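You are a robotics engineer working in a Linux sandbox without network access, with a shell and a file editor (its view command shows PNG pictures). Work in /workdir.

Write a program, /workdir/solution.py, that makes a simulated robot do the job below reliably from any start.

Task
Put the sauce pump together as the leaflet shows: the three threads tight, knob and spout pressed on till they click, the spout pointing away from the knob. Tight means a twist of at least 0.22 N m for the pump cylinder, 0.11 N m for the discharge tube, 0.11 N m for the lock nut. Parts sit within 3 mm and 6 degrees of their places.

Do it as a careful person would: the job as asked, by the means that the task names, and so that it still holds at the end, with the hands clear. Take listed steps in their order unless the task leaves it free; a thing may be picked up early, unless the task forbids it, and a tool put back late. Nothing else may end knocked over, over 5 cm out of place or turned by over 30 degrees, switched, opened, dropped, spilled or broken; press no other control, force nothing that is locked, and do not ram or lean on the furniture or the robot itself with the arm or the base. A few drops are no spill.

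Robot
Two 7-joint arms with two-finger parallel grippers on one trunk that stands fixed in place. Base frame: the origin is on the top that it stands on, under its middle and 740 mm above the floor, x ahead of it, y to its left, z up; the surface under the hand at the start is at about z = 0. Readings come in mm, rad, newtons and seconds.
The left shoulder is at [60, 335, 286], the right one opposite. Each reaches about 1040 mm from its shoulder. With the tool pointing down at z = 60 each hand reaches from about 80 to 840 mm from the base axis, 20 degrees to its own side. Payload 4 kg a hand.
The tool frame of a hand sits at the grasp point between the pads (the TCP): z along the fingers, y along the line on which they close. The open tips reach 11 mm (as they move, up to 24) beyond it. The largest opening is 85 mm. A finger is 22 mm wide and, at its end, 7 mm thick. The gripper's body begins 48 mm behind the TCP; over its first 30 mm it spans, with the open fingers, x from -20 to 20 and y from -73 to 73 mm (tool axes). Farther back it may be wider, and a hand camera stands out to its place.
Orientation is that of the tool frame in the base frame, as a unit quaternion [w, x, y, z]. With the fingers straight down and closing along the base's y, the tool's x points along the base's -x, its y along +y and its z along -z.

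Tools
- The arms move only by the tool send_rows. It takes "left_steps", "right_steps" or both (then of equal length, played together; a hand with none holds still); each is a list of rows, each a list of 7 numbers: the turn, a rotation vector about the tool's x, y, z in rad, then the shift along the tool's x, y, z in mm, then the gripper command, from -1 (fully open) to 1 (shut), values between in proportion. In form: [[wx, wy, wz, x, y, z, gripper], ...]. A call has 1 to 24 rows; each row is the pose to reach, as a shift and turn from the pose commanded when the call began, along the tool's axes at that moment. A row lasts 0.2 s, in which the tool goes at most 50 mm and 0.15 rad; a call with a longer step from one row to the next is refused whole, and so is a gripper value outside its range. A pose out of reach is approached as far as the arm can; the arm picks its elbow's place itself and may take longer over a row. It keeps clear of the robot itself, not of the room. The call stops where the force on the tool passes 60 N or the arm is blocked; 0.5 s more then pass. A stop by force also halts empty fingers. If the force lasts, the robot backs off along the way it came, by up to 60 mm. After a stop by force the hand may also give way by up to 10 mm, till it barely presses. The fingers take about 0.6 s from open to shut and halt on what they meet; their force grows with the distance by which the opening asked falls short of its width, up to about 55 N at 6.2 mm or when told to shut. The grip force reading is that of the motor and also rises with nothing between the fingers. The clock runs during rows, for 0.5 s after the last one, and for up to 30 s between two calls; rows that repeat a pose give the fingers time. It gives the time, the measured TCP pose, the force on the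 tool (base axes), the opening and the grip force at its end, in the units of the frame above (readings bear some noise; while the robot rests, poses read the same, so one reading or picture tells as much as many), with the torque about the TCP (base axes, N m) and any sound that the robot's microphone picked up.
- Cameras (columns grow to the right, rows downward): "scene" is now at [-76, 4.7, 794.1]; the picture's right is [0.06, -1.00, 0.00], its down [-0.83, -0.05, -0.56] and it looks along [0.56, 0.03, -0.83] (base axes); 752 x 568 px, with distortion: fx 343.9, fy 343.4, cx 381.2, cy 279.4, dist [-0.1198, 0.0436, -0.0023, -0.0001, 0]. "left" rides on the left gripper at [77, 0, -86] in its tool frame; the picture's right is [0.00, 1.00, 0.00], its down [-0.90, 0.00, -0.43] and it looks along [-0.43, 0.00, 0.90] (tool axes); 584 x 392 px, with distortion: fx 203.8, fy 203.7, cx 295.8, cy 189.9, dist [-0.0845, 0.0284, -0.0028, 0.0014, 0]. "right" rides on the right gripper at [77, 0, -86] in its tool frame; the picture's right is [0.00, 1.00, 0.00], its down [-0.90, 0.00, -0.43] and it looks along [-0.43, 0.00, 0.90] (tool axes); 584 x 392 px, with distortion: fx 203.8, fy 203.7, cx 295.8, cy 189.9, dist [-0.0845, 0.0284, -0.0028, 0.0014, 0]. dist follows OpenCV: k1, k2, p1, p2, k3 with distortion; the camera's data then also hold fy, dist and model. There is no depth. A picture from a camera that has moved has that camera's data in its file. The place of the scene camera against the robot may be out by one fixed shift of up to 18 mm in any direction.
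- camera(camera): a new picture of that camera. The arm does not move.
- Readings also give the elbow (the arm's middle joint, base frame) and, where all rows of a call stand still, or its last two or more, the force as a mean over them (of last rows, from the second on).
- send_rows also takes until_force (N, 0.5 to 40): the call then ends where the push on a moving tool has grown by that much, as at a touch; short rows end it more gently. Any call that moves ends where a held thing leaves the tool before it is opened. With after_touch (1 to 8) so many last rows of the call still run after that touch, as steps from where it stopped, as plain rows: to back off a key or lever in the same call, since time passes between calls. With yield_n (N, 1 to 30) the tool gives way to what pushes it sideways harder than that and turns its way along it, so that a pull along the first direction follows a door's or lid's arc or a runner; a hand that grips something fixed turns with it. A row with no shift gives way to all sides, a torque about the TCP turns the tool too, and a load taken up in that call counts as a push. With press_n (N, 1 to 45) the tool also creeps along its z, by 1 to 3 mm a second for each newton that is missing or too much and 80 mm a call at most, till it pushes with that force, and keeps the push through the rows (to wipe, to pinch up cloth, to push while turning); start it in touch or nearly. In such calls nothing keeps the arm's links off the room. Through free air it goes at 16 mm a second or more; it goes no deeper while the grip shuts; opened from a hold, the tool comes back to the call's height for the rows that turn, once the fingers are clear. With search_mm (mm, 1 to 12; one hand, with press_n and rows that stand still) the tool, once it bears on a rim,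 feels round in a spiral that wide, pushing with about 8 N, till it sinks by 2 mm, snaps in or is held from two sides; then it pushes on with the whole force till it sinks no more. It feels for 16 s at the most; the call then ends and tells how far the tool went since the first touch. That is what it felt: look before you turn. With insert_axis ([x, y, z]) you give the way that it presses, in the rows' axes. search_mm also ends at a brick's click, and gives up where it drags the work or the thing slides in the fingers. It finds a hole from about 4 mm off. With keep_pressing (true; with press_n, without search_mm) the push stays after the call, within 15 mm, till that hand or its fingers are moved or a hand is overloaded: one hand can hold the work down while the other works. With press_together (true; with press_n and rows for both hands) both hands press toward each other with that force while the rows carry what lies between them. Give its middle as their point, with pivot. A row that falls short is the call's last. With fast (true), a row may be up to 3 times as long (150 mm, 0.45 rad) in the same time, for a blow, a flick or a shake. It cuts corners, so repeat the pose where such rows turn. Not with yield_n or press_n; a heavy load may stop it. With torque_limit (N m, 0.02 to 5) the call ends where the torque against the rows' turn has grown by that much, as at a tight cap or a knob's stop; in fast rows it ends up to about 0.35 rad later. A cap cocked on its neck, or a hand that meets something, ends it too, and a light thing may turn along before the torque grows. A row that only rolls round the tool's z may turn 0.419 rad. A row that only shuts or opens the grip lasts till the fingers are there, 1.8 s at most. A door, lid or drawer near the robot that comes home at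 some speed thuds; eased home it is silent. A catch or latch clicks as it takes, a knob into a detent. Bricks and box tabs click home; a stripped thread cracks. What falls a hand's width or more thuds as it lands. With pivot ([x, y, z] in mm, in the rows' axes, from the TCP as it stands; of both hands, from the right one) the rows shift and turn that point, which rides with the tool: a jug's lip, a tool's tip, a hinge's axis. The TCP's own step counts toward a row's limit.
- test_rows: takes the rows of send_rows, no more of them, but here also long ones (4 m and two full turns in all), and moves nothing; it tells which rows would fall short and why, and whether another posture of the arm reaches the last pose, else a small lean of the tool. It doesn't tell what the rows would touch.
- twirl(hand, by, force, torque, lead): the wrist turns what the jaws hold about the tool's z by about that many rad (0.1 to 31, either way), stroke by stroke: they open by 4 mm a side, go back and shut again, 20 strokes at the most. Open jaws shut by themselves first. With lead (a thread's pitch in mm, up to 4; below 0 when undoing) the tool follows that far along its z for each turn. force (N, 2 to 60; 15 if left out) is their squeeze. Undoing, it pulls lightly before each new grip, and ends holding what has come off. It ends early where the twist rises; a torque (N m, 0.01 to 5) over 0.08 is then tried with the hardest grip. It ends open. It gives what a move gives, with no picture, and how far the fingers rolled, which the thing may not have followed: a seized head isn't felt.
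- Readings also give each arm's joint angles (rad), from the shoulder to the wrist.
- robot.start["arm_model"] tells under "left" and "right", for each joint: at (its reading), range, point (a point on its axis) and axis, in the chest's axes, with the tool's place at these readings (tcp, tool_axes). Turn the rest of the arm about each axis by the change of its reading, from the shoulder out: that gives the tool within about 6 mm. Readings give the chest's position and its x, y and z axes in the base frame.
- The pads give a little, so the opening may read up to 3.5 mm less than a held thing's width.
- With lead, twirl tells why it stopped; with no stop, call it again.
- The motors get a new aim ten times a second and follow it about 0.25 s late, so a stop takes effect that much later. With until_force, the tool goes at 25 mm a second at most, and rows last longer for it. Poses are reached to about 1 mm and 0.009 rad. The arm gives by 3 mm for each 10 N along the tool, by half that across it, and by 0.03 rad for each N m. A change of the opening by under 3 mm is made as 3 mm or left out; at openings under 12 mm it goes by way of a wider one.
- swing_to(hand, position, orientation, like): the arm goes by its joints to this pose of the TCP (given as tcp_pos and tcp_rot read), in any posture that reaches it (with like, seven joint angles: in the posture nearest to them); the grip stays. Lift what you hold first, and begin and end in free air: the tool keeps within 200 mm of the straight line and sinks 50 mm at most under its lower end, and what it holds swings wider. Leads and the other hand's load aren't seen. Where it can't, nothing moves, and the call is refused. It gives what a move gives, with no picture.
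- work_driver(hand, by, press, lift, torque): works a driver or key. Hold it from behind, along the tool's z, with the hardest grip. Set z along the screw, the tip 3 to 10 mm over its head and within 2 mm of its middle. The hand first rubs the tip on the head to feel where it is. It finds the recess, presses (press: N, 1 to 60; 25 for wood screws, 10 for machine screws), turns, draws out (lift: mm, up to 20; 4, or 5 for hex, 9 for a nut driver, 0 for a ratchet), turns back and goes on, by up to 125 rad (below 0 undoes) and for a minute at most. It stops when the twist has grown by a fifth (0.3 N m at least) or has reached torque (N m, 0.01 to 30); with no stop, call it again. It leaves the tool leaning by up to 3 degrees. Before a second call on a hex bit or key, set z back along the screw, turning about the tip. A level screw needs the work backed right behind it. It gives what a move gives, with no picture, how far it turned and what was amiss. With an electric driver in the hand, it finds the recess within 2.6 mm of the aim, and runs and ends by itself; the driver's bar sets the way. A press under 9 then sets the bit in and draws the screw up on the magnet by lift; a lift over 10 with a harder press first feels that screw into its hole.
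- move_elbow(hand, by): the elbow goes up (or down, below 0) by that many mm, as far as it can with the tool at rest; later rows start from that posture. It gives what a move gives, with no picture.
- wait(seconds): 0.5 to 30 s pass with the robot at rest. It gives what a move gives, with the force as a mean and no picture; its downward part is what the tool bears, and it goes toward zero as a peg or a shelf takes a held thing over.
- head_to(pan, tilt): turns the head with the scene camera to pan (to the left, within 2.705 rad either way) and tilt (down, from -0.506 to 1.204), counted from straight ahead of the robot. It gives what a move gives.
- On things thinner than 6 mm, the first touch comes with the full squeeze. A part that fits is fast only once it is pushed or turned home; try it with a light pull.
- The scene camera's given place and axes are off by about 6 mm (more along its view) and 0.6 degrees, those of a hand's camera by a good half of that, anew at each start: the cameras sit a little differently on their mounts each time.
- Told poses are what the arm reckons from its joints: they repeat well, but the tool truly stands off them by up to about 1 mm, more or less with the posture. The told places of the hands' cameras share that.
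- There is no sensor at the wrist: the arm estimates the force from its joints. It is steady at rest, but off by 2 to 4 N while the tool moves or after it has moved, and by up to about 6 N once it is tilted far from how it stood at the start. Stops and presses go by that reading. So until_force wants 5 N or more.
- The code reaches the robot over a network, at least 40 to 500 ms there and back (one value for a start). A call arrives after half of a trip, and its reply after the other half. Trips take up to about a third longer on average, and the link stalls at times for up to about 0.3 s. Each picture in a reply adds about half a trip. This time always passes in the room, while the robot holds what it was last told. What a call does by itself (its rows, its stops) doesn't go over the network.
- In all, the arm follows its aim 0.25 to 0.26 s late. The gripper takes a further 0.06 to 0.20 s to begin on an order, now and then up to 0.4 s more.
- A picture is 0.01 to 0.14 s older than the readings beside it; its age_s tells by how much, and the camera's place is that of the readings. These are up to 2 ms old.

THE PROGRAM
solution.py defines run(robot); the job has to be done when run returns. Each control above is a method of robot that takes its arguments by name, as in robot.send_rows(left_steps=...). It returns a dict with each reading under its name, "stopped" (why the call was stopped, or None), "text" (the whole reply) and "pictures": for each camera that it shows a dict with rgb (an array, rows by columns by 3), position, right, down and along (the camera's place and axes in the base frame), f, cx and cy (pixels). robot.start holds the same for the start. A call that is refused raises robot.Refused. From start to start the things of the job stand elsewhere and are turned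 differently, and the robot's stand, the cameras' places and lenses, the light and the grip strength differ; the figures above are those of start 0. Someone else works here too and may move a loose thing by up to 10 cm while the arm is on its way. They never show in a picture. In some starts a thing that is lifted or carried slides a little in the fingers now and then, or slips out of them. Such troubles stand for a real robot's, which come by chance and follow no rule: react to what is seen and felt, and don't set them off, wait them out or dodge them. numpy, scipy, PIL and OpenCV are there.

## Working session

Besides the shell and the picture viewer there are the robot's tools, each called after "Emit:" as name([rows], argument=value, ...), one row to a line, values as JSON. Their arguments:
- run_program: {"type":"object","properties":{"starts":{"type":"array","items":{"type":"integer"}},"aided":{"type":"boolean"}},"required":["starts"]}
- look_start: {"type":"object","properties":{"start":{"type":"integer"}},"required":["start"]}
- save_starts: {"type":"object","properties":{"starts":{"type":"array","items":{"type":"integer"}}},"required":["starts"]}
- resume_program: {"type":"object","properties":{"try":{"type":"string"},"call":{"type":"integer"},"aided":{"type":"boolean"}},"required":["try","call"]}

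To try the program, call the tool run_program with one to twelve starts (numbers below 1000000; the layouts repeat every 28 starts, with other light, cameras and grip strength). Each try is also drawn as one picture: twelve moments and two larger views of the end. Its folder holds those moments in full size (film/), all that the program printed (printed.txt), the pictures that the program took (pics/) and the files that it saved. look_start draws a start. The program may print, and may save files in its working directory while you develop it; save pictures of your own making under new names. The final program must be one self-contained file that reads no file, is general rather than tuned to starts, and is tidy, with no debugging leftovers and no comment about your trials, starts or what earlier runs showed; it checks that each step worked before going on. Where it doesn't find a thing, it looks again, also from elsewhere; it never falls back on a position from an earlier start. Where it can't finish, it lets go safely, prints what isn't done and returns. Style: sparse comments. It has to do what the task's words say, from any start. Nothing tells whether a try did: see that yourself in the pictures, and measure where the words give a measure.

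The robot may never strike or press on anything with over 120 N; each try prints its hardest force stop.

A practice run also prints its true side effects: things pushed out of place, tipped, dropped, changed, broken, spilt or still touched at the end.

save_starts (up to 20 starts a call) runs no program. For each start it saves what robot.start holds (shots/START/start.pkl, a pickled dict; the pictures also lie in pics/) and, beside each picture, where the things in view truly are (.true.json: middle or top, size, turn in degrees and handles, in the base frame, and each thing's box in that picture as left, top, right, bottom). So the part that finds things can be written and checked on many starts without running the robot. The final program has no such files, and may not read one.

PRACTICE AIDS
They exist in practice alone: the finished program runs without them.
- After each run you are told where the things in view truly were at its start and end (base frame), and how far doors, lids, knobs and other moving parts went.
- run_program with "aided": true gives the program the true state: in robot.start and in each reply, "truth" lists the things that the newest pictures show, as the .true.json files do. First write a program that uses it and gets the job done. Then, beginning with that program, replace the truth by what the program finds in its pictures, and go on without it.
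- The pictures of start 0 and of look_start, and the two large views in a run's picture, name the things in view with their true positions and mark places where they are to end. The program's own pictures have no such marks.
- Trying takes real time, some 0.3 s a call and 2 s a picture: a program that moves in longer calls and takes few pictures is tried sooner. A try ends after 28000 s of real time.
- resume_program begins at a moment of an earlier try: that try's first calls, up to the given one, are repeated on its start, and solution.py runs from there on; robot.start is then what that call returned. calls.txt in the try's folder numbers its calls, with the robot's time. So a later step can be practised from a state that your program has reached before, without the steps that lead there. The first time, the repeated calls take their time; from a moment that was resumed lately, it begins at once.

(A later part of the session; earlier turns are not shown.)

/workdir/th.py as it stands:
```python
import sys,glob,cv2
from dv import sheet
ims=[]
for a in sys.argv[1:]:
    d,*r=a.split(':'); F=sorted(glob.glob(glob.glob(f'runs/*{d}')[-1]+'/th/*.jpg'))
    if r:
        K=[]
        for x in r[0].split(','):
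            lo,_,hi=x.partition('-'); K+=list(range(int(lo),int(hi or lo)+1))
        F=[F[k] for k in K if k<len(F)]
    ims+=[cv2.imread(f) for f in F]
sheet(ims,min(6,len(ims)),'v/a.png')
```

Emit:
run_program(starts=[0,8])

```text
start 0: the program ran to its end; ended at 312 s after 160 calls; force stops 0; side effects: sp cylinder is still touched; picture: runs/014_start0/film.png
truly, at the start (base frame, mm): large valve ball middle [496.0, 169.0, 20.0], turned 116.0 degrees; small valve ball middle [296.0, -35.0, 7.0], turned -10.0 degrees; cylinder seal middle [651.0, -28.0, 23.0], turned 135.0 degrees; plunger middle [651.0, -170.0, 96.0], turned -152.0 degrees; bridge plate middle [435.0, 230.0, 24.0], turned 135.0 degrees; guide bush middle [648.0, 74.0, 20.0], turned 135.0 degrees; gauging collar middle [752.0, -108.0, 22.0], turned 135.0 degrees; gauging collar middle [706.0, -154.0, 22.0], turned 135.0 degrees; return spring middle [538.0, -167.0, 37.0], turned 110.0 degrees; spring washer middle [516.0, 106.0, 24.0], turned 135.0 degrees; pump cylinder middle [588.0, -62.0, 33.0], turned -71.0 degrees; discharge tube middle [624.0, -96.0, 25.0], turned -75.0 degrees; lock nut middle [332.0, 60.0, 18.0], turned -134.0 degrees; pump knob middle [347.0, 165.0, 28.0], turned -57.0 degrees; pump spout middle [243.0, 91.0, 20.0], turned 24.0 degrees; sauce pump leaflet middle [354.0, -260.0, 133.0], turned 131.0 degrees
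truly, at the end (base frame, mm): large valve ball middle [501.0, -27.0, 34.0], turned 49.0 degrees; small valve ball middle [457.0, 16.0, 33.0], turned 146.0 degrees; cylinder seal middle [650.0, -28.0, 23.0], turned 134.0 degrees; plunger middle [651.0, -170.0, 96.0], turned -152.0 degrees; bridge plate middle [435.0, 230.0, 24.0], turned 135.0 degrees; guide bush middle [648.0, 74.0, 20.0], turned 135.0 degrees; gauging collar middle [752.0, -108.0, 22.0], turned 135.0 degrees; gauging collar middle [706.0, -154.0, 22.0], turned 135.0 degrees; return spring middle [538.0, -167.0, 37.0], turned 110.0 degrees; spring washer middle [516.0, 106.0, 24.0], turned 135.0 degrees; pump cylinder middle [501.0, -28.0, 83.0], turned 133.0 degrees; discharge tube middle [627.0, -109.0, 25.0], turned -76.0 degrees; lock nut middle [332.0, 60.0, 18.0], turned -134.0 degrees; pump knob middle [347.0, 165.0, 28.0], turned -57.0 degrees; pump spout middle [243.0, 91.0, 20.0], turned 24.0 degrees; pump body middle [484.0, -10.0, 25.0], turned 135.0 degrees

start 8: the program ran to its end; ended at 379 s after 163 calls; force stops 0; side effects: sp cylinder is still touched; picture: runs/014_start8/film.png
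truly, at the start (base frame, mm): large valve ball middle [386.0, 27.0, 20.0], turned 72.0 degrees; cylinder seal middle [651.0, -28.0, 23.0], turned 135.0 degrees; plunger middle [610.0, -267.0, 96.0], turned 67.0 degrees; bridge plate middle [435.0, 230.0, 24.0], turned 135.0 degrees; guide bush middle [642.0, 41.0, 20.0], turned -141.0 degrees; gauging collar middle [752.0, -108.0, 22.0], turned 135.0 degrees; gauging collar middle [706.0, -154.0, 22.0], turned 135.0 degrees; return spring middle [358.0, -1.0, 37.0], turned 37.0 degrees; spring washer middle [516.0, 106.0, 24.0], turned 135.0 degrees; pump cylinder middle [772.0, -51.0, 33.0], turned -140.0 degrees; discharge tube middle [487.0, -130.0, 23.0], turned -84.0 degrees; lock nut middle [385.0, 156.0, 18.0], turned -30.0 degrees; pump knob middle [274.0, 277.0, 16.0], turned -16.0 degrees; pump spout middle [553.0, 14.0, 21.0], turned 164.0 degrees; sauce pump leaflet middle [318.0, -220.0, 133.0], turned 140.0 degrees; pump body middle [484.0, -10.0, 25.0], turned 135.0 degrees
truly, at the end (base frame, mm): large valve ball middle [502.0, -27.0, 34.0], turned 73.0 degrees; cylinder seal middle [502.0, -28.0, 29.0], turned 117.0 degrees; plunger middle [610.0, -267.0, 96.0], turned 67.0 degrees; bridge plate middle [435.0, 230.0, 24.0], turned 135.0 degrees; guide bush middle [642.0, 41.0, 20.0], turned -141.0 degrees; gauging collar middle [752.0, -108.0, 22.0], turned 135.0 degrees; gauging collar middle [706.0, -154.0, 22.0], turned 135.0 degrees; return spring middle [358.0, -1.0, 37.0], turned 37.0 degrees; spring washer middle [516.0, 106.0, 24.0], turned 135.0 degrees; pump cylinder middle [503.0, -27.0, 82.0], turned 161.0 degrees; discharge tube middle [487.0, -130.0, 23.0], turned -84.0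 degrees; lock nut middle [385.0, 156.0, 18.0], turned -30.0 degrees; pump knob middle [274.0, 277.0, 16.0], turned -16.0 degrees; pump spout middle [553.0, 14.0, 21.0], turned 164.0 degrees; pump body middle [484.0, -10.0, 25.0], turned 135.0 degrees; pump drying board middle [516.0, 21.0, 13.0], turned 135.0 degrees
```

```bash
cd /workdir && cat runs/014_start*/log.txt | cut -c1-220; python3 th.py 014_start0
```

```text
[47s c20]   > swing_to {'hand': 'right'} 
[80s c34] search 10.6s 10 views; missing []
[125s c46] bearings 15.7s [484.7  -10.58  -0.29] [array([-1.17, -0.68, -2.15]), array([0.37, 1.44, 4.48])]
[125s c46]    white ball [ 119 -135   22] t0 | blue ball [116 151   7] t0 | seal [-130 -105   23] t1 | cylinder [-110  -37   34] t90 | discharge tube [-158  -39   24] t93 | plunger [-231   -4   97] t0 | bridge plate [ 20
[125s c46] === checkpoint bearings
[125s c46] plan white ball 1.1s left final w 16.0 pitch 0 tool tilt 0 -> 0 from [ 119.3 -134.9   22.4] t 0.0
[134s c51] examine white ball 0.2s True [ 118.5 -134.6   22.2] t 0.0 like 1.17 th [0, 1]
[143s c57] taken white ball width 16.1/16.0 now 16.1 grip 16.5
[149s c61] held white ball 0.56 d [ 0.04 -0.52  0.06] [0. 0. 0.] end [ 0.19 -0.55 30.25] th 2
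[149s c61] body 0.47 [ 0.2  1.  -0.1] [3, 4]
[153s c65] settled [ 0.91 -0.01  0.27]
[154s c66] down None [-0.79 -0.11 -0.43] [ 0.1 -0.8 -0.1]
[157s c69] plan blue ball 0.3s left final w 13.0 pitch 0 tool tilt 0 -> 0 from [116.4 150.7   7.4] t 0.0
[166s c74] examine blue ball 0.1s True [116.9 150.2   8.1] t 0.0 like 0.97 th [6, 7]
[174s c79] taken blue ball width 12.5/13.0 now 12.5 grip 20.9
[181s c83] held blue ball 0.48 d [ 0.81 -0.62  0.52] [0. 0. 0.] end [-5.08 -0.63 29.62] th 8
[181s c83] body 0.52 [0.6 0.4 0.7] [9, 10]
[185s c87] settled [ 0.03  0.69 -0.46]
[186s c88] down None [ 0.23 -0.51 -0.06] [ 0.1 -0.4 -0.5]
[188s c91] plan seal 1.0s left final w 45.0 pitch 0 tool tilt 1 -> 0 from [-129.9 -104.9   23.1] t 1.3
[197s c96] examine seal 0.3s True [-130.4 -103.9   23. ] t 0.8 like 1.13 th [12, 13]
[206s c101] taken seal width 43.7/45.0 now 43.7 grip 0.1
[214s c105] held seal 0.10 d [-0.29  0.27 -0.08] [-0.1 -0.1 -0. ] end [-0.28  0.28 22.82] th 14
[214s c105] body 0.47 [ 0.2  1.  -0.2] [15, 16]
[217s c107] settled [0.2  0.25 0.08]
[219s c108] down None [-0.3  -0.35 -0.42] [-0.6 -1.3 -1.3]
[222s c111] plan cylinder 0.4s left to [-96. -54.  12.] t0.0 w 40.6 pitch 90 tool tilt 22 -> 90 from [-109.9  -36.9   33.7] t 90.1
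[236s c117] examine cylinder 0.3s True [-109.3  -36.    33.8] t 89.4 like 0.82 th [18, 19]
[246s c123] taken cylinder width 39.6/40.6 now 39.6 grip 53.4
[250s c125] held cylinder 0.57 d [ 0.14 -0.69  0.31] [-0.  -0.6 -0.1] end [-68.49  -0.62  12.53] th 20
[255s c129] plan cylinder 0.2s left final w 40.6 pitch 0 tool tilt 0 -> 0 from [-96.  -54.   54.3] t 0.0
[269s c135] GONE [array([-158.,  -39.,   24.])] ['discharge tube']
[269s c135] search 0.9s 2 views; missing []
[269s c135] examine cylinder 1.7s False [-96.7 -52.6  55.2] t 0.7 like 0.60 th [21, 22]
[269s c135] plan cylinder 0.2s left final w 40.6 pitch 0 tool tilt 1 -> 0 from [-96.7 -52.6  55.2] t 0.7
[279s c140] examine cylinder 0.8s False [-96.8 -52.9  55.6] t 0.9 like 0.73 th [23, 24]
[279s c140] plan cylinder 0.2s left final w 40.6 pitch 0 tool tilt 1 -> 0 from [-96.8 -52.9  55.6] t 0.9
[288s c145] examine cylinder 0.8s True [-96.6 -52.6  55.3] t 0.7 like 0.69 th [25, 26]
[298s c151] taken cylinder width 40.8/40.6 now 40.8 grip 53.8
[307s c156] held cylinder 0.63 d [-0.61 -0.86  0.17] [ 0.5 -0.4  0. ] end [-0.74 -1.38 80.48] th 27
[307s c156] body 0.43 [-0.3  0.7 -0.5] [28, 29]
[312s c160] settled [ 0.11 -0.04 -0.35]
[312s c160] === checkpoint cyl
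[87s c34] search 9.4s 10 views; missing []
[142s c48] bearings 14.7s [484.8   -9.55   0.14] [array([-0.97, -2.29,  0.7 ]), array([ 3.63, -8.03,  1.64])]
[142s c48]    white ball [96 43 22] t0 | blue ball [-178 -101   19] t0 | seal [-130 -105   23] t0 | cylinder [-232 -176   34] t89 | discharge tube [-86  82  23] t83 | plunger [-270   93   96] t0 | bridge plate [ 206 -135
[142s c48] === checkpoint bearings
[142s c48] plan white ball 1.0s left final w 16.0 pitch 0 tool tilt 0 -> 0 from [96.1 42.8 22.2] t 0.0
[154s c53] examine white ball 0.1s True [95.7 42.5 22.4] t 0.0 like 1.20 th [0, 1]
[165s c59] taken white ball width 16.0/16.0 now 16.0 grip 19.8
[172s c63] held white ball 0.58 d [-1.48  0.59 -0.12] [0. 0. 0.] end [-1.32  0.59 29.71] th 2
[172s c63] body 0.47 [-0.   0.4 -0.2] [3, 4]
[178s c67] settled [-0.12 -0.76 -0.17]
[179s c68] down None [0.68 0.44 0.63] [ 0.8 -0.6  1.2]
[183s c71] plan blue ball 1.2s right final w 13.0 pitch 0 tool tilt 0 -> 0 from [-177.9 -100.6   18.8] t 0.0
[204s c78] examine blue ball 0.3s True [-177.7  -99.5   19. ] t 0.0 like 0.90 th [6, 7]
[215s c83] taken blue ball width 12.9/13.0 now 12.9 grip 17.2
[222s c87] held blue ball 0.59 d [-0.8   0.58  0.23] [0. 0. 0.] end [-0.92  0.65 29.62] th 8
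[222s c87] body 0.48 [-0.   1.  -0.6] [9, 10]
[228s c91] settled [ 0.1  -0.15 -0.07]
[229s c92] down None [ 0.3  -0.25 -0.17] [ 0.2 -0.2  3.9]
[232s c95] plan seal 1.5s right final w 45.0 pitch 0 tool tilt 0 -> 0 from [-130.  -105.3   22.6] t 0.5
[244s c100] examine seal 0.2s True [-129.7 -104.4   22.1] t 0.8 like 1.15 th [12, 13]
[256s c106] taken seal width 44.0/45.0 now 44.0 grip 0.1
[264s c110] held seal 0.55 d [-0.55  0.52  0.26] [ 0.  -0.9  0. ] end [-0.49  0.51 23.13] th 14
[264s c110] body 0.49 [ 0.1  1.4 -1. ] [15, 16]
[269s c114] settled [-0.19  0.31 -0.41]
[271s c115] down None [ 0.11 -0.19  0.59] [-1.6 -0.9  2.8]
[274s c118] plan cylinder 0.6s left to [-132.  -30.   12.] t0.0 w 40.6 pitch 45 tool tilt 44 -> 45 from [-232.5 -175.6   33.5] t 89.4
[302s c127] examine cylinder 0.6s False [-232.5 -175.5   34.2] t 90.1 like 0.81 th [18, 19]
[302s c127] plan cylinder 0.7s left to [-132.  -30.   12.] t0.0 w 40.6 pitch 45 tool tilt 45 -> 45 from [-232.5 -175.5   34.2] t 90.1
[322s c133] examine cylinder 0.2s True [-232.4 -175.7   32.7] t 89.8 like 0.94 th [20, 21]
[332s c138] taken cylinder width 40.9/40.6 now 40.9 grip 41.2
[338s c140] held cylinder 0.62 d [-1.89  0.68 -0.34] [-0.4 -0.1  0.4] end [45.78  0.93 60.16] th 22
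[345s c144] plan cylinder 0.2s left final w 40.6 pitch 0 tool tilt 0 -> 0 from [-132.   -30.    54.3] t 0.0
[354s c149] examine cylinder 0.8s True [-132.5  -30.8   55.5] t 0.8 like 0.56 th [23, 24]
[365s c155] taken cylinder width 40.3/40.6 now 40.3 grip 37.8
[374s c159] held cylinder 0.62 d [-1.16  0.72 -0.34] [-0.6 -0.  -0. ] end [-1.05  1.09 79.6 ] th 25
[374s c159] body 0.52 [-0.8 -0.8 -0.6] [26, 27]
[379s c163] settled [-0.59  1.   -0.39]
[379s c163] === checkpoint cyl
```

```bash
cd /workdir && ls && wc -l src/*.py exp/*.py
```

```text
build.py
cal.py
dv.py
exp
lib.py
off.py
pics
runs
shots
solution.py
src
start0
t1.py
t2.py
t3.py
t4.py
t5.py
t6.py
t7.py
th.py
tr.py
truths.json
up.py
v
   76 src/a_base.py
   76 src/b_kin.py
  111 src/c_collide.py
  215 src/d_arm.py
  107 src/e_shapes.py
  236 src/f_vision.py
  161 src/g_parts.py
  169 src/h_search.py
  193 src/i_bench.py
  200 src/j_handling.py
   99 exp/dev.py
   17 exp/e1.py
   50 exp/e2.py
   28 exp/e3.py
   67 exp/e4.py
   36 exp/explore_lib.py
   21 exp/x1.py
 1862 total
```

```bash
cd /workdir && cat src/a_base.py src/b_kin.py src/c_collide.py src/d_arm.py
```

```text
"""Assembles the sauce pump in the order of its leaflet. Units: mm, rad, N."""
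import copy
import re
from functools import cached_property

import cv2
import numpy as np
from scipy.spatial.transform import Rotation

HANDS = ("left", "right")
UP = np.array([0.0, 0.0, 1.0])
EX = np.array([1.0, 0.0, 0.0])
EY = np.array([0.0, 1.0, 0.0])


def unit(v):
    v = np.asarray(v, float)
    return v / np.maximum(np.linalg.norm(v, axis=-1, keepdims=True), 1e-12)


def norm(v):
    return float(np.linalg.norm(v))


def rot(vector):
    return Rotation.from_rotvec(vector).as_matrix()


def rotvec(matrix):
    return Rotation.from_matrix(matrix).as_rotvec()


def heading(angle):
    return np.array([np.cos(angle), np.sin(angle), 0.0])


def angle_between(a, b):
    return float(np.arccos(np.clip(unit(a) @ unit(b), -1, 1)))


def pose(position=(0, 0, 0), axes=None):
    T = np.eye(4)
    T[:3, 3] = position
    if axes is not None:
        T[:3, :3] = axes
    return T


def inverse(T):
    return pose(-T[:3, :3].T @ T[:3, 3], T[:3, :3].T)


def apply(T, points):
    return np.asarray(points, float) @ T[:3, :3].T + T[:3, 3]


def shifted(T, by):
    return pose(T[:3, 3] + by, T[:3, :3])


def axes_from(z, x=EX):
    """Right-handed axes with the given z, and x as near the given one as can be."""
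    z = unit(z)
    if abs(z @ unit(x)) > 0.999:
        x = np.roll(x, 1)
    y = unit(np.cross(z, x))
    return np.column_stack([np.cross(y, z), y, z])


def blend(A, B, share):
    turn = rotvec(A[:3, :3].T @ B[:3, :3])
    return pose(A[:3, 3] + share * (B[:3, 3] - A[:3, 3]), A[:3, :3] @ rot(share * turn))


def gap(A, B):
    return norm(A[:3, 3] - B[:3, 3]), norm(rotvec(A[:3, :3].T @ B[:3, :3]))
class Kinematics:
    """Forward and inverse kinematics of one arm, for many poses at once."""

    def __init__(self, model, chest):
        self.at = np.array(model["at"])
        self.low, self.high = np.array(model["range"]).T
        self.points = apply(chest, model["point"])
        self.axes = unit(np.array(model["axis"]) @ chest[:3, :3].T)
        tool = np.array(model["tool_axes"]).T
        self.tool = chest @ pose(model["tcp"], axes_from(tool[:, 2], tool[:, 0]))
        self.skew = np.array([np.cross(np.eye(3), a) for a in self.axes])

    def forward(self, q):
        """Tool poses, joint points and joint axes."""
        n = len(q)
        R, t = np.tile(np.eye(3), (n, 1, 1)), np.zeros((n, 3))
        points, axes = np.empty((n, 7, 3)), np.empty((n, 7, 3))
        for j in range(7):
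            points[:, j], axes[:, j] = R @ self.points[j] + t, R @ self.axes[j]
            a, K = (q[:, j] - self.at[j])[:, None, None], self.skew[j]
            R = R @ (np.eye(3) + np.sin(a) * K + (1 - np.cos(a)) * (K @ K))
            t = points[:, j] - R @ self.points[j]
        T = np.tile(np.eye(4), (n, 1, 1))
        T[:, :3, :3], T[:, :3, 3] = R @ self.tool[:3, :3], R @ self.tool[:3, 3] + t
        return T, points, axes

    def margin(self, q):
        return np.minimum(q - self.low, self.high - q).min(axis=-1)

    def solve(self, goals, seeds, rounds=25, settle=0.0):
        """Joint angles near the seeds; with settle the elbow also drifts up and joints off their ends."""
        q = np.array(np.broadcast_to(seeds, (len(goals), 7)))
        for k in range(rounds + 1):
            T, points, axes = self.forward(q)
            miss = np.hstack([(goals[:, :3, 3] - T[:, :3, 3]) / 300,
                              rotvec(goals[:, :3, :3] @ T[:, :3, :3].transpose(0, 2, 1))])
            if k == rounds:
                break
            J = np.concatenate([np.cross(axes, T[:, None, :3, 3] - points) / 300, axes], 2).transpose(0, 2, 1)
            pinv = J.transpose(0, 2, 1) @ np.linalg.inv(J @ J.transpose(0, 2, 1) + 1e-3 * np.eye(6))
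            step = (pinv @ miss[..., None])[..., 0]
            if settle and k < rounds - 4:
                wish = np.clip(self.low + 0.6 - q, 0, 1) - np.clip(q - self.high + 0.6, 0, 1)
                wish[:, :3] += np.cross(axes[:, :3], points[:, None, 3] - points[:, :3])[..., 2] / 600
                wish[:, 2] -= 0.1 * q[:, 2]
                step += settle * (wish - (pinv @ (J @ wish[..., None]))[..., 0])
            step /= np.maximum(1, np.abs(step).max(axis=1, keepdims=True) / 0.5)
            q = np.clip(q + step, self.low, self.high)
        return q, np.linalg.norm(miss, axis=1) < 0.005

    def seeds(self, goals, flip=False):
        """Elbow-up postures with the wrist turned for each goal."""
        wrist = goals[:, :3, 3] - goals[:, :3, 2] * norm(self.tool[:3, 3] - self.points[5])
        upper, fore = norm(self.points[3] - self.points[1]), norm(self.points[5] - self.points[3])
        way = wrist - self.points[1]
        far = np.clip(np.linalg.norm(way, axis=1), 200, upper + fore - 3)
        q = np.zeros((len(goals), 7))
        q[:, 0] = np.arctan2(way[:, 1], way[:, 0]) * np.sign(self.axes[0, 2])
        q[:, 1] = np.arccos(np.clip(unit(way)[:, 2], -1, 1)) - np.arccos((upper**2 + far**2 - fore**2) / (2 * upper * far))
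        q[:, 3] = np.pi - np.arccos((upper**2 + fore**2 - far**2) / (2 * upper * fore))
        z = goals[:, :3, 2]

        def turn(a, b, about):
            return np.arctan2((np.cross(a, b) * about).sum(1), (a * b).sum(1))

        T, _, axes = self.forward(q)
        q[:, 4] = turn(axes[:, 5], unit(np.cross(T[:, :3, 2], z)) * (-1 if flip else 1), axes[:, 4])
        T, _, axes = self.forward(q)
        q[:, 5] = turn(T[:, :3, 2], z, axes[:, 5])
        T, _, axes = self.forward(q)
        q[:, 6] = turn(T[:, :3, 0], goals[:, :3, 0], axes[:, 6])
        return np.clip(q, self.low, self.high)

    def postures(self, goals):
        """For each of the two wrist branches: joint angles, and whether they reach the goals."""
        return [self.solve(goals, self.seeds(goals, flip), 22, 0.5) for flip in (False, True)]
PALM = -48.0
CAMERA_AT = np.array([77.0, 0.0, -86.0])
CAMERA_AXES = axes_from([-0.4314, 0, 0.9022], EY)


def finger_reach(opening):
    """How far the finger tips stand beyond the TCP."""
    return 24.3 - 0.92 * (57.15 - np.sqrt(57.15**2 - (opening / 2 - 4.9) ** 2))


def lattice(xs, ys, zs, radius):
    return np.array([(x, y, z, radius) for x in xs for y in ys for z in zs], float)


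def chain(a, b, radius, spacing=0.8):
    count = int(np.ceil(norm(np.subtract(b, a)) / (spacing * radius))) + 1
    return np.column_stack([np.linspace(a, b, count), np.full(count, radius)])


HAND_BODY = np.vstack([
    lattice((-10, 0, 10), (-24, -12, 0, 12, 24), (-58, -72, -88), 11),
    chain((0, 0, -120), (0, 0, -250), 41, 0.5), lattice((0,), (0,), (-275, -310), 56),
    lattice((-46,), (-9, 9), (-92, -110), 14), lattice((-28, 28), (-14, 14), (-108,), 13),
    lattice((78, 86), (-5, 5), (-97,), 17), chain((45, 0, -116), (68, 0, -104), 14),
    lattice((45, 68), (-34, -12, 12, 34), (-154,), 17)])


def hand_spheres(opening):
    """The hand as spheres (x, y, z, radius) in the tool frame."""
    tip, y = finger_reach(opening), opening / 2
    knuckle = (62 + 0.04 * opening, -70 - 0.15 * opening)
    finger = np.vstack([
        lattice((-11, 0, 11), (y, y + 7), (tip,), 0),
        lattice((-7.5, 0, 7.5), (y + 3.5,), tip - np.arange(3.5, 36, 6), 3.5),
        lattice((-7, 0, 7), (y + 8,), tip - np.arange(13, 36, 7), 4),
        *[chain((x, y + 8, tip - 44), (x, 13, -78), 8, 1.2) for x in (-12, 0, 12)],
        *[chain((x, y + 21, tip - 43), (x, knuckle[0] - 6, knuckle[1]), 9, 1.2) for x in (-8, 8)],
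        *[chain((x, knuckle[0] - 6, knuckle[1]), (x, 34, -88), 9, 1.2) for x in (-6, 6)]])
    return np.vstack([finger, finger * (1, -1, 1, 1), HAND_BODY])


def carried(spheres, poses):
    """Spheres of a rigid body at each of the poses: (poses, spheres, 4)."""
    centres = spheres[:, :3] @ poses[:, :3, :3].transpose(0, 2, 1) + poses[:, None, :3, 3]
    return np.concatenate([centres, np.broadcast_to(spheres[:, 3:], centres.shape[:2] + (1,))], 2)


class Solid:
    """A box (three half sizes) or an upright cylinder (radius and half height) round the origin of T."""

    def __init__(self, T, half, margin=0.0):
        self.T, self.half, self.margin = T, np.array(half, float), margin

    def distance(self, points):
        p = np.abs((points - self.T[:3, 3]) @ self.T[:3, :3])
        if len(self.half) == 2:
            p = np.stack([np.hypot(p[..., 0], p[..., 1]), p[..., 2]], -1)
        p = p - self.half
        return np.linalg.norm(np.maximum(p, 0), axis=-1) + np.minimum(p.max(axis=-1), 0) - self.margin

    def moved(self, T, margin=0.0):
        return Solid(T @ self.T, self.half, self.margin + margin)

    def hides(self, points, eye, grow):
        """Which of the points it hides from the eye."""
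        p, e = (points - self.T[:3, 3]) @ self.T[:3, :3], (eye - self.T[:3, 3]) @ self.T[:3, :3]
        d, half = e - p + 1e-9, self.half + grow
        flat = slice(0, 3) if len(half) == 3 else slice(2, 3)
        h = half if len(half) == 3 else half[1:]
        a, b = (-h - p[:, flat]) / d[:, flat], (h - p[:, flat]) / d[:, flat]
        enter, leave = np.minimum(a, b).max(axis=1), np.maximum(a, b).min(axis=1)
        if len(half) == 2:
            dd = (d[:, :2] ** 2).sum(1)
            nearest = -(p[:, :2] * d[:, :2]).sum(1) / dd
            inside = nearest**2 - ((p[:, :2] ** 2).sum(1) - half[0] ** 2) / dd
            span = np.where(inside > 0, np.sqrt(np.abs(inside)), -1.0)
            enter, leave = np.maximum(enter, nearest - span), np.minimum(leave, nearest + span)
        return (leave > np.maximum(enter, 0)) & (enter < 1)


def bar(a, b, half_x, half_y):
    a, b = np.array(a, float), np.array(b, float)
    return Solid(pose((a + b) / 2, axes_from(b - a)), (half_x, half_y, norm(b - a) / 2))


def hand_solids(opening):
    """The parts of the hand that stand in a camera's way, in the tool frame."""
    tip, y = finger_reach(opening), opening / 2
    solids = [bar((0, 0, PALM), (0, 0, -100), 15, 38), Solid(pose((0, 0, -200)), (39, 100))]
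    for s in (-1, 1):
        solids += [bar((0, s * (y + 3.5), tip), (0, s * (y + 3.5), tip - 38), 11, 3.5),
                   bar((0, s * (y + 9), tip - 9), (0, s * (y + 9), tip - 45), 9, 4),
                   bar((0, s * (y + 9), tip - 38), (0, s * 13, -84), 20, 8),
                   bar((0, s * (y + 4), tip - 43), (0, s * (y + 32), tip - 48), 15, 8),
                   bar((0, s * (y + 23), tip - 43), (0, s * (56 + 0.08 * opening), -85), 15, 10)]
    return solids


def clearance(spheres, solids, enough=40.0):
    """Least distance of each set of spheres from the solids, told up to `enough`."""
    least = np.full(len(spheres), enough)
    low = (spheres[..., :3] - spheres[..., 3:]).min(axis=1)
    high = (spheres[..., :3] + spheres[..., 3:]).max(axis=1)
    for solid in solids:
        extent = np.abs(solid.T[:3, :3]) @ solid.half[[0, -2, -1]] + solid.margin + enough
        a, b = solid.T[:3, 3] - extent, solid.T[:3, 3] + extent
        near = np.flatnonzero((low < b).all(axis=1) & (high > a).all(axis=1) & (least > -5))
        if len(near):
            s = spheres[near]
            least[near] = np.minimum(least[near], (solid.distance(s[..., :3]) - s[..., 3]).min(axis=1))
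    return least
FULLY_OPEN = 85.0


class Trouble(Exception):
    """A step did not go as planned."""


def steps_along(path, shift=45.0, turn=0.14):
    """Poses along a path, as few as the limits of a row allow."""
    cost = [0.0]
    for a, b in zip(path, path[1:]):
        far, turned = gap(a, b)
        cost.append(cost[-1] + max(far / shift, turned / turn, 1e-6))
    marks = np.linspace(0, cost[-1], int(np.ceil(cost[-1])) + 1)[1:]
    at = np.interp(marks, cost, np.arange(len(path)))
    index = np.minimum(at.astype(int), len(path) - 2)
    return [blend(path[i], path[i + 1], a - i) for i, a in zip(index, at)]


class Arm:
    def __init__(self, rig, name):
        start = rig.robot.start
        self.rig, self.robot, self.name = rig, rig.robot, name
        self.kin = Kinematics(start["arm_model"][name], pose(start["chest position"], np.array(start["chest axes"]).T))
        self.aim = self.T
        self.opening = FULLY_OPEN
        self.part, self.held, self.trail = None, None, []
        self.mount = inverse(self.T) @ told_place(start["pictures"][name])
        self.correction = np.eye(4)

    def reading(self, key):
        return np.array(self.rig.state[f"{self.name}_{key}"], float)

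    @property
    def T(self):
        return pose(self.reading("tcp_pos"), Rotation.from_quat(np.roll(self.reading("tcp_rot"), -1)).as_matrix())

    @property
    def q(self):
        return self.reading("joint angles")

    @property
    def width(self):
        return float(self.reading("grip_width"))

    @property
    def force(self):
        return self.reading("wrist_force")

    def command(self, tool, **arguments):
        reply = self.rig.state = getattr(self.robot, tool)(**arguments)
        self.rig.heard += sounds(reply)
        return reply

    def send(self, goals, **options):
        """Plays the goals as rows; tells why it stopped, if it did."""
        grip = float(np.clip(1 - self.opening / 42.6, -1, 1))
        for first in range(0, len(goals), 24):
            steps = inverse(self.aim) @ np.array(goals[first:first + 24])
            rows = [[*map(float, rotvec(s[:3, :3])), *map(float, s[:3, 3]), grip] for s in steps]
            stopped = self.command("send_rows", **{f"{self.name}_steps": rows}, **options)["stopped"]
            self.aim = self.T if stopped or "press_n" in options else self.aim @ steps[-1]
            if stopped:
                return stopped
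        return None

    def move(self, *goals, shift=45.0, turn=0.14, **options):
        return self.send(steps_along([self.aim, *goals], shift, turn), **options)

    def grip(self, opening, rows=1):
        self.opening = opening
        return self.send([self.aim] * rows)

    def aimed_at(self, goal):
        """The pose to command so that the tool, lagging as it does now, comes to the goal."""
        return goal @ inverse(self.T) @ self.aim

    def settle(self, goal, within=0.35, tries=3):
        for _ in range(tries):
            far, turned = gap(self.T, goal)
            if far < within and turned < 0.006:
                break
            self.move(self.aimed_at(blend(self.T, goal, 0.85)))

    def links(self, q):
        _, points, _ = self.kin.forward(q)
        shares = np.linspace(0, 1, 6)[:, None]
        centres = np.concatenate([points[:, None, a] + shares * (points[:, None, b] - points[:, None, a])
                                  for a, b in ((2, 3), (3, 5))], 1)
        return np.concatenate([centres, np.full(centres.shape[:2] + (1,), 60.0)], 2)

    def body(self):
        """The hand and what it holds, as spheres."""
        load = apply(self.held, self.part.skin) if self.part else np.zeros((0, 3))
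        return np.vstack([hand_spheres(max(self.opening, self.width)), np.pad(load, ((0, 0), (0, 1)))])

    def effort(self, goals, solids):
        """How awkward each goal is for the arm; infinite where it is out of reach."""
        costs = np.full(len(goals), np.inf)
        for flipped, (q, reached) in enumerate(self.kin.postures(goals) if len(goals) else ()):
            margin = np.maximum(self.kin.margin(q), 0.01)
            fine = reached & (margin > 0.1) & (clearance(self.links(q), solids) > 12)
            cost = 2.0 * flipped + 0.12 * np.abs(q - self.q).max(axis=1) + 0.25 / margin
            costs = np.minimum(costs, np.where(fine, cost, np.inf))
        return costs

    def follow(self, path, q):
        """The joint angles that the controller will take along the path, or None if it falls short."""
        taken = []
        for goal in path:
            q, reached = self.kin.solve(goal[None], q, 3)
            if self.kin.margin(q)[0] < 0.03 and (taken or not reached[0]):
                return None
            taken.append(q[0])
        return np.array(taken) if reached[0] else None

    def raised(self, T, height):
        """The pose lifted to a height, drawn in where the arm would be too short."""
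        T = shifted(T, UP * max(0.0, height - T[2, 3]))
        way = apply(T, [0, 0, -310]) - self.kin.points[1]
        room = np.sqrt(max(715.0**2 - way[2] ** 2, 1.0))
        return shifted(T, -unit(way * (1, 1, 0)) * max(0.0, norm(way[:2]) - room))

    def routes(self, goal):
        start = self.T
        yield [start, goal]
        floor = max(start[2, 3], goal[2, 3])
        for height in [floor + 40] + [h for h in (190, 250, 320, 400) if h > floor + 60]:
            a, b = self.raised(start, height), self.raised(goal, height)
            yield [start, a, b, goal]
            out, back = (T @ pose((0, 0, -70)) for T in (start, goal))
            yield [start, out, self.raised(out, height), self.raised(back, height), back, goal]
            here = self.kin.solve(a[None], self.q)[0][0]
            for there, reached in self.kin.postures(b[None]):
                if reached[0]:
                    yield [start, a, *self.kin.forward(np.linspace(here, there[0], 14)[1:-1])[0], b, goal]

    def route(self, goal, solids, onward, margin):
        body = self.body()
        ends = clearance(carried(body, np.array([self.T, goal])), solids)
        for way in self.routes(goal):
            path = np.array(steps_along(way, 12.0, 0.07))
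            to_end = np.array([[gap(T, end)[0] for end in (self.T, goal)] for T in path])
            needed = np.minimum(margin, (ends - 1.5 + 0.1 * to_end).min(axis=1))
            if (clearance(carried(body, path), solids) < needed).any():
                continue
            q = self.follow(steps_along(way + list(onward), 30.0, 0.12), self.q)
            if q is not None and clearance(self.links(q), solids).min() > 5:
                return way
        return None

    def lift_elbow(self, tolerated):
        best, reached = self.kin.solve(self.T[None], self.q, 40, 0.5)
        rise = self.kin.forward(best)[1][0, 3, 2] - self.reading("elbow")[2]
        if reached[0] and rise > tolerated:
            self.command("move_elbow", hand=self.name, by=float(rise))
            self.aim = self.T

    def swing(self, goal, solids):
        """Changes posture high above the work."""
        for height in (380, 450):
            a, b = self.raised(self.T, height), self.raised(goal, height)
            way = self.route(a, solids, (), 10.0)
            for there, reached in self.kin.postures(b[None]) if way else ():
                if reached[0]:
                    self.move(*way[1:])
                    turn = np.roll(Rotation.from_matrix(b[:3, :3]).as_quat(), 1)
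                    try:
                        self.command("swing_to", hand=self.name, position=b[:3, 3].tolist(),
                                     orientation=turn.tolist(), like=there[0].tolist())
                    except self.robot.Refused:
                        way = [a, a]
                        continue
                    self.aim = self.T
                    return

    def back_out(self, solids):
        """Returns to a high pose that the arm has passed before."""
        for T in [T for T in reversed(self.trail) if T[2, 3] > self.T[2, 3] + 30][:6]:
            way = self.route(T, solids, (), 6.0)
            if way:
                self.move(*way[1:])
                return

    def travel(self, goal, solids, onward=(), margin=14.0):
        """Goes to the goal clear of the solids, in a posture from which the onward poses can be reached too."""
        self.lift_elbow(45.0)
        for remedy in (lambda: self.lift_elbow(4.0), lambda: self.swing(goal, solids), lambda: self.back_out(solids),
                       lambda: self.swing(goal, solids), None):
            way = self.route(goal, solids, onward, margin)
            if way:
                self.aim, self.trail = self.T, (self.trail + way[:-1])[-30:]
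                stopped = self.move(*way[1:])
                far, turned = gap(self.T, goal)
                if not stopped and far < 6 and turned < 0.05:
                    return
            if remedy:
                remedy()
        raise Trouble(f"the {self.name} arm found no way to {goal[:3, 3].round()}")

    def camera_pose(self, eye, towards, down):
        """The tool pose that puts the camera at `eye`, looking at a point."""
        along = unit(towards - eye)
        return pose(eye, axes_from(along, np.cross(down, along))) @ inverse(self.mount)

    def picture(self):
        return View(self.robot.camera(camera=self.name)["pictures"][self.name], self)


def told_place(picture):
    return pose(picture["position"], axes_from(picture["along"], picture["right"]))


def sounds(reply):
    return [line for line in reply["text"].splitlines() if re.search(r"sound|heard|click|thud|crack", line)]
```

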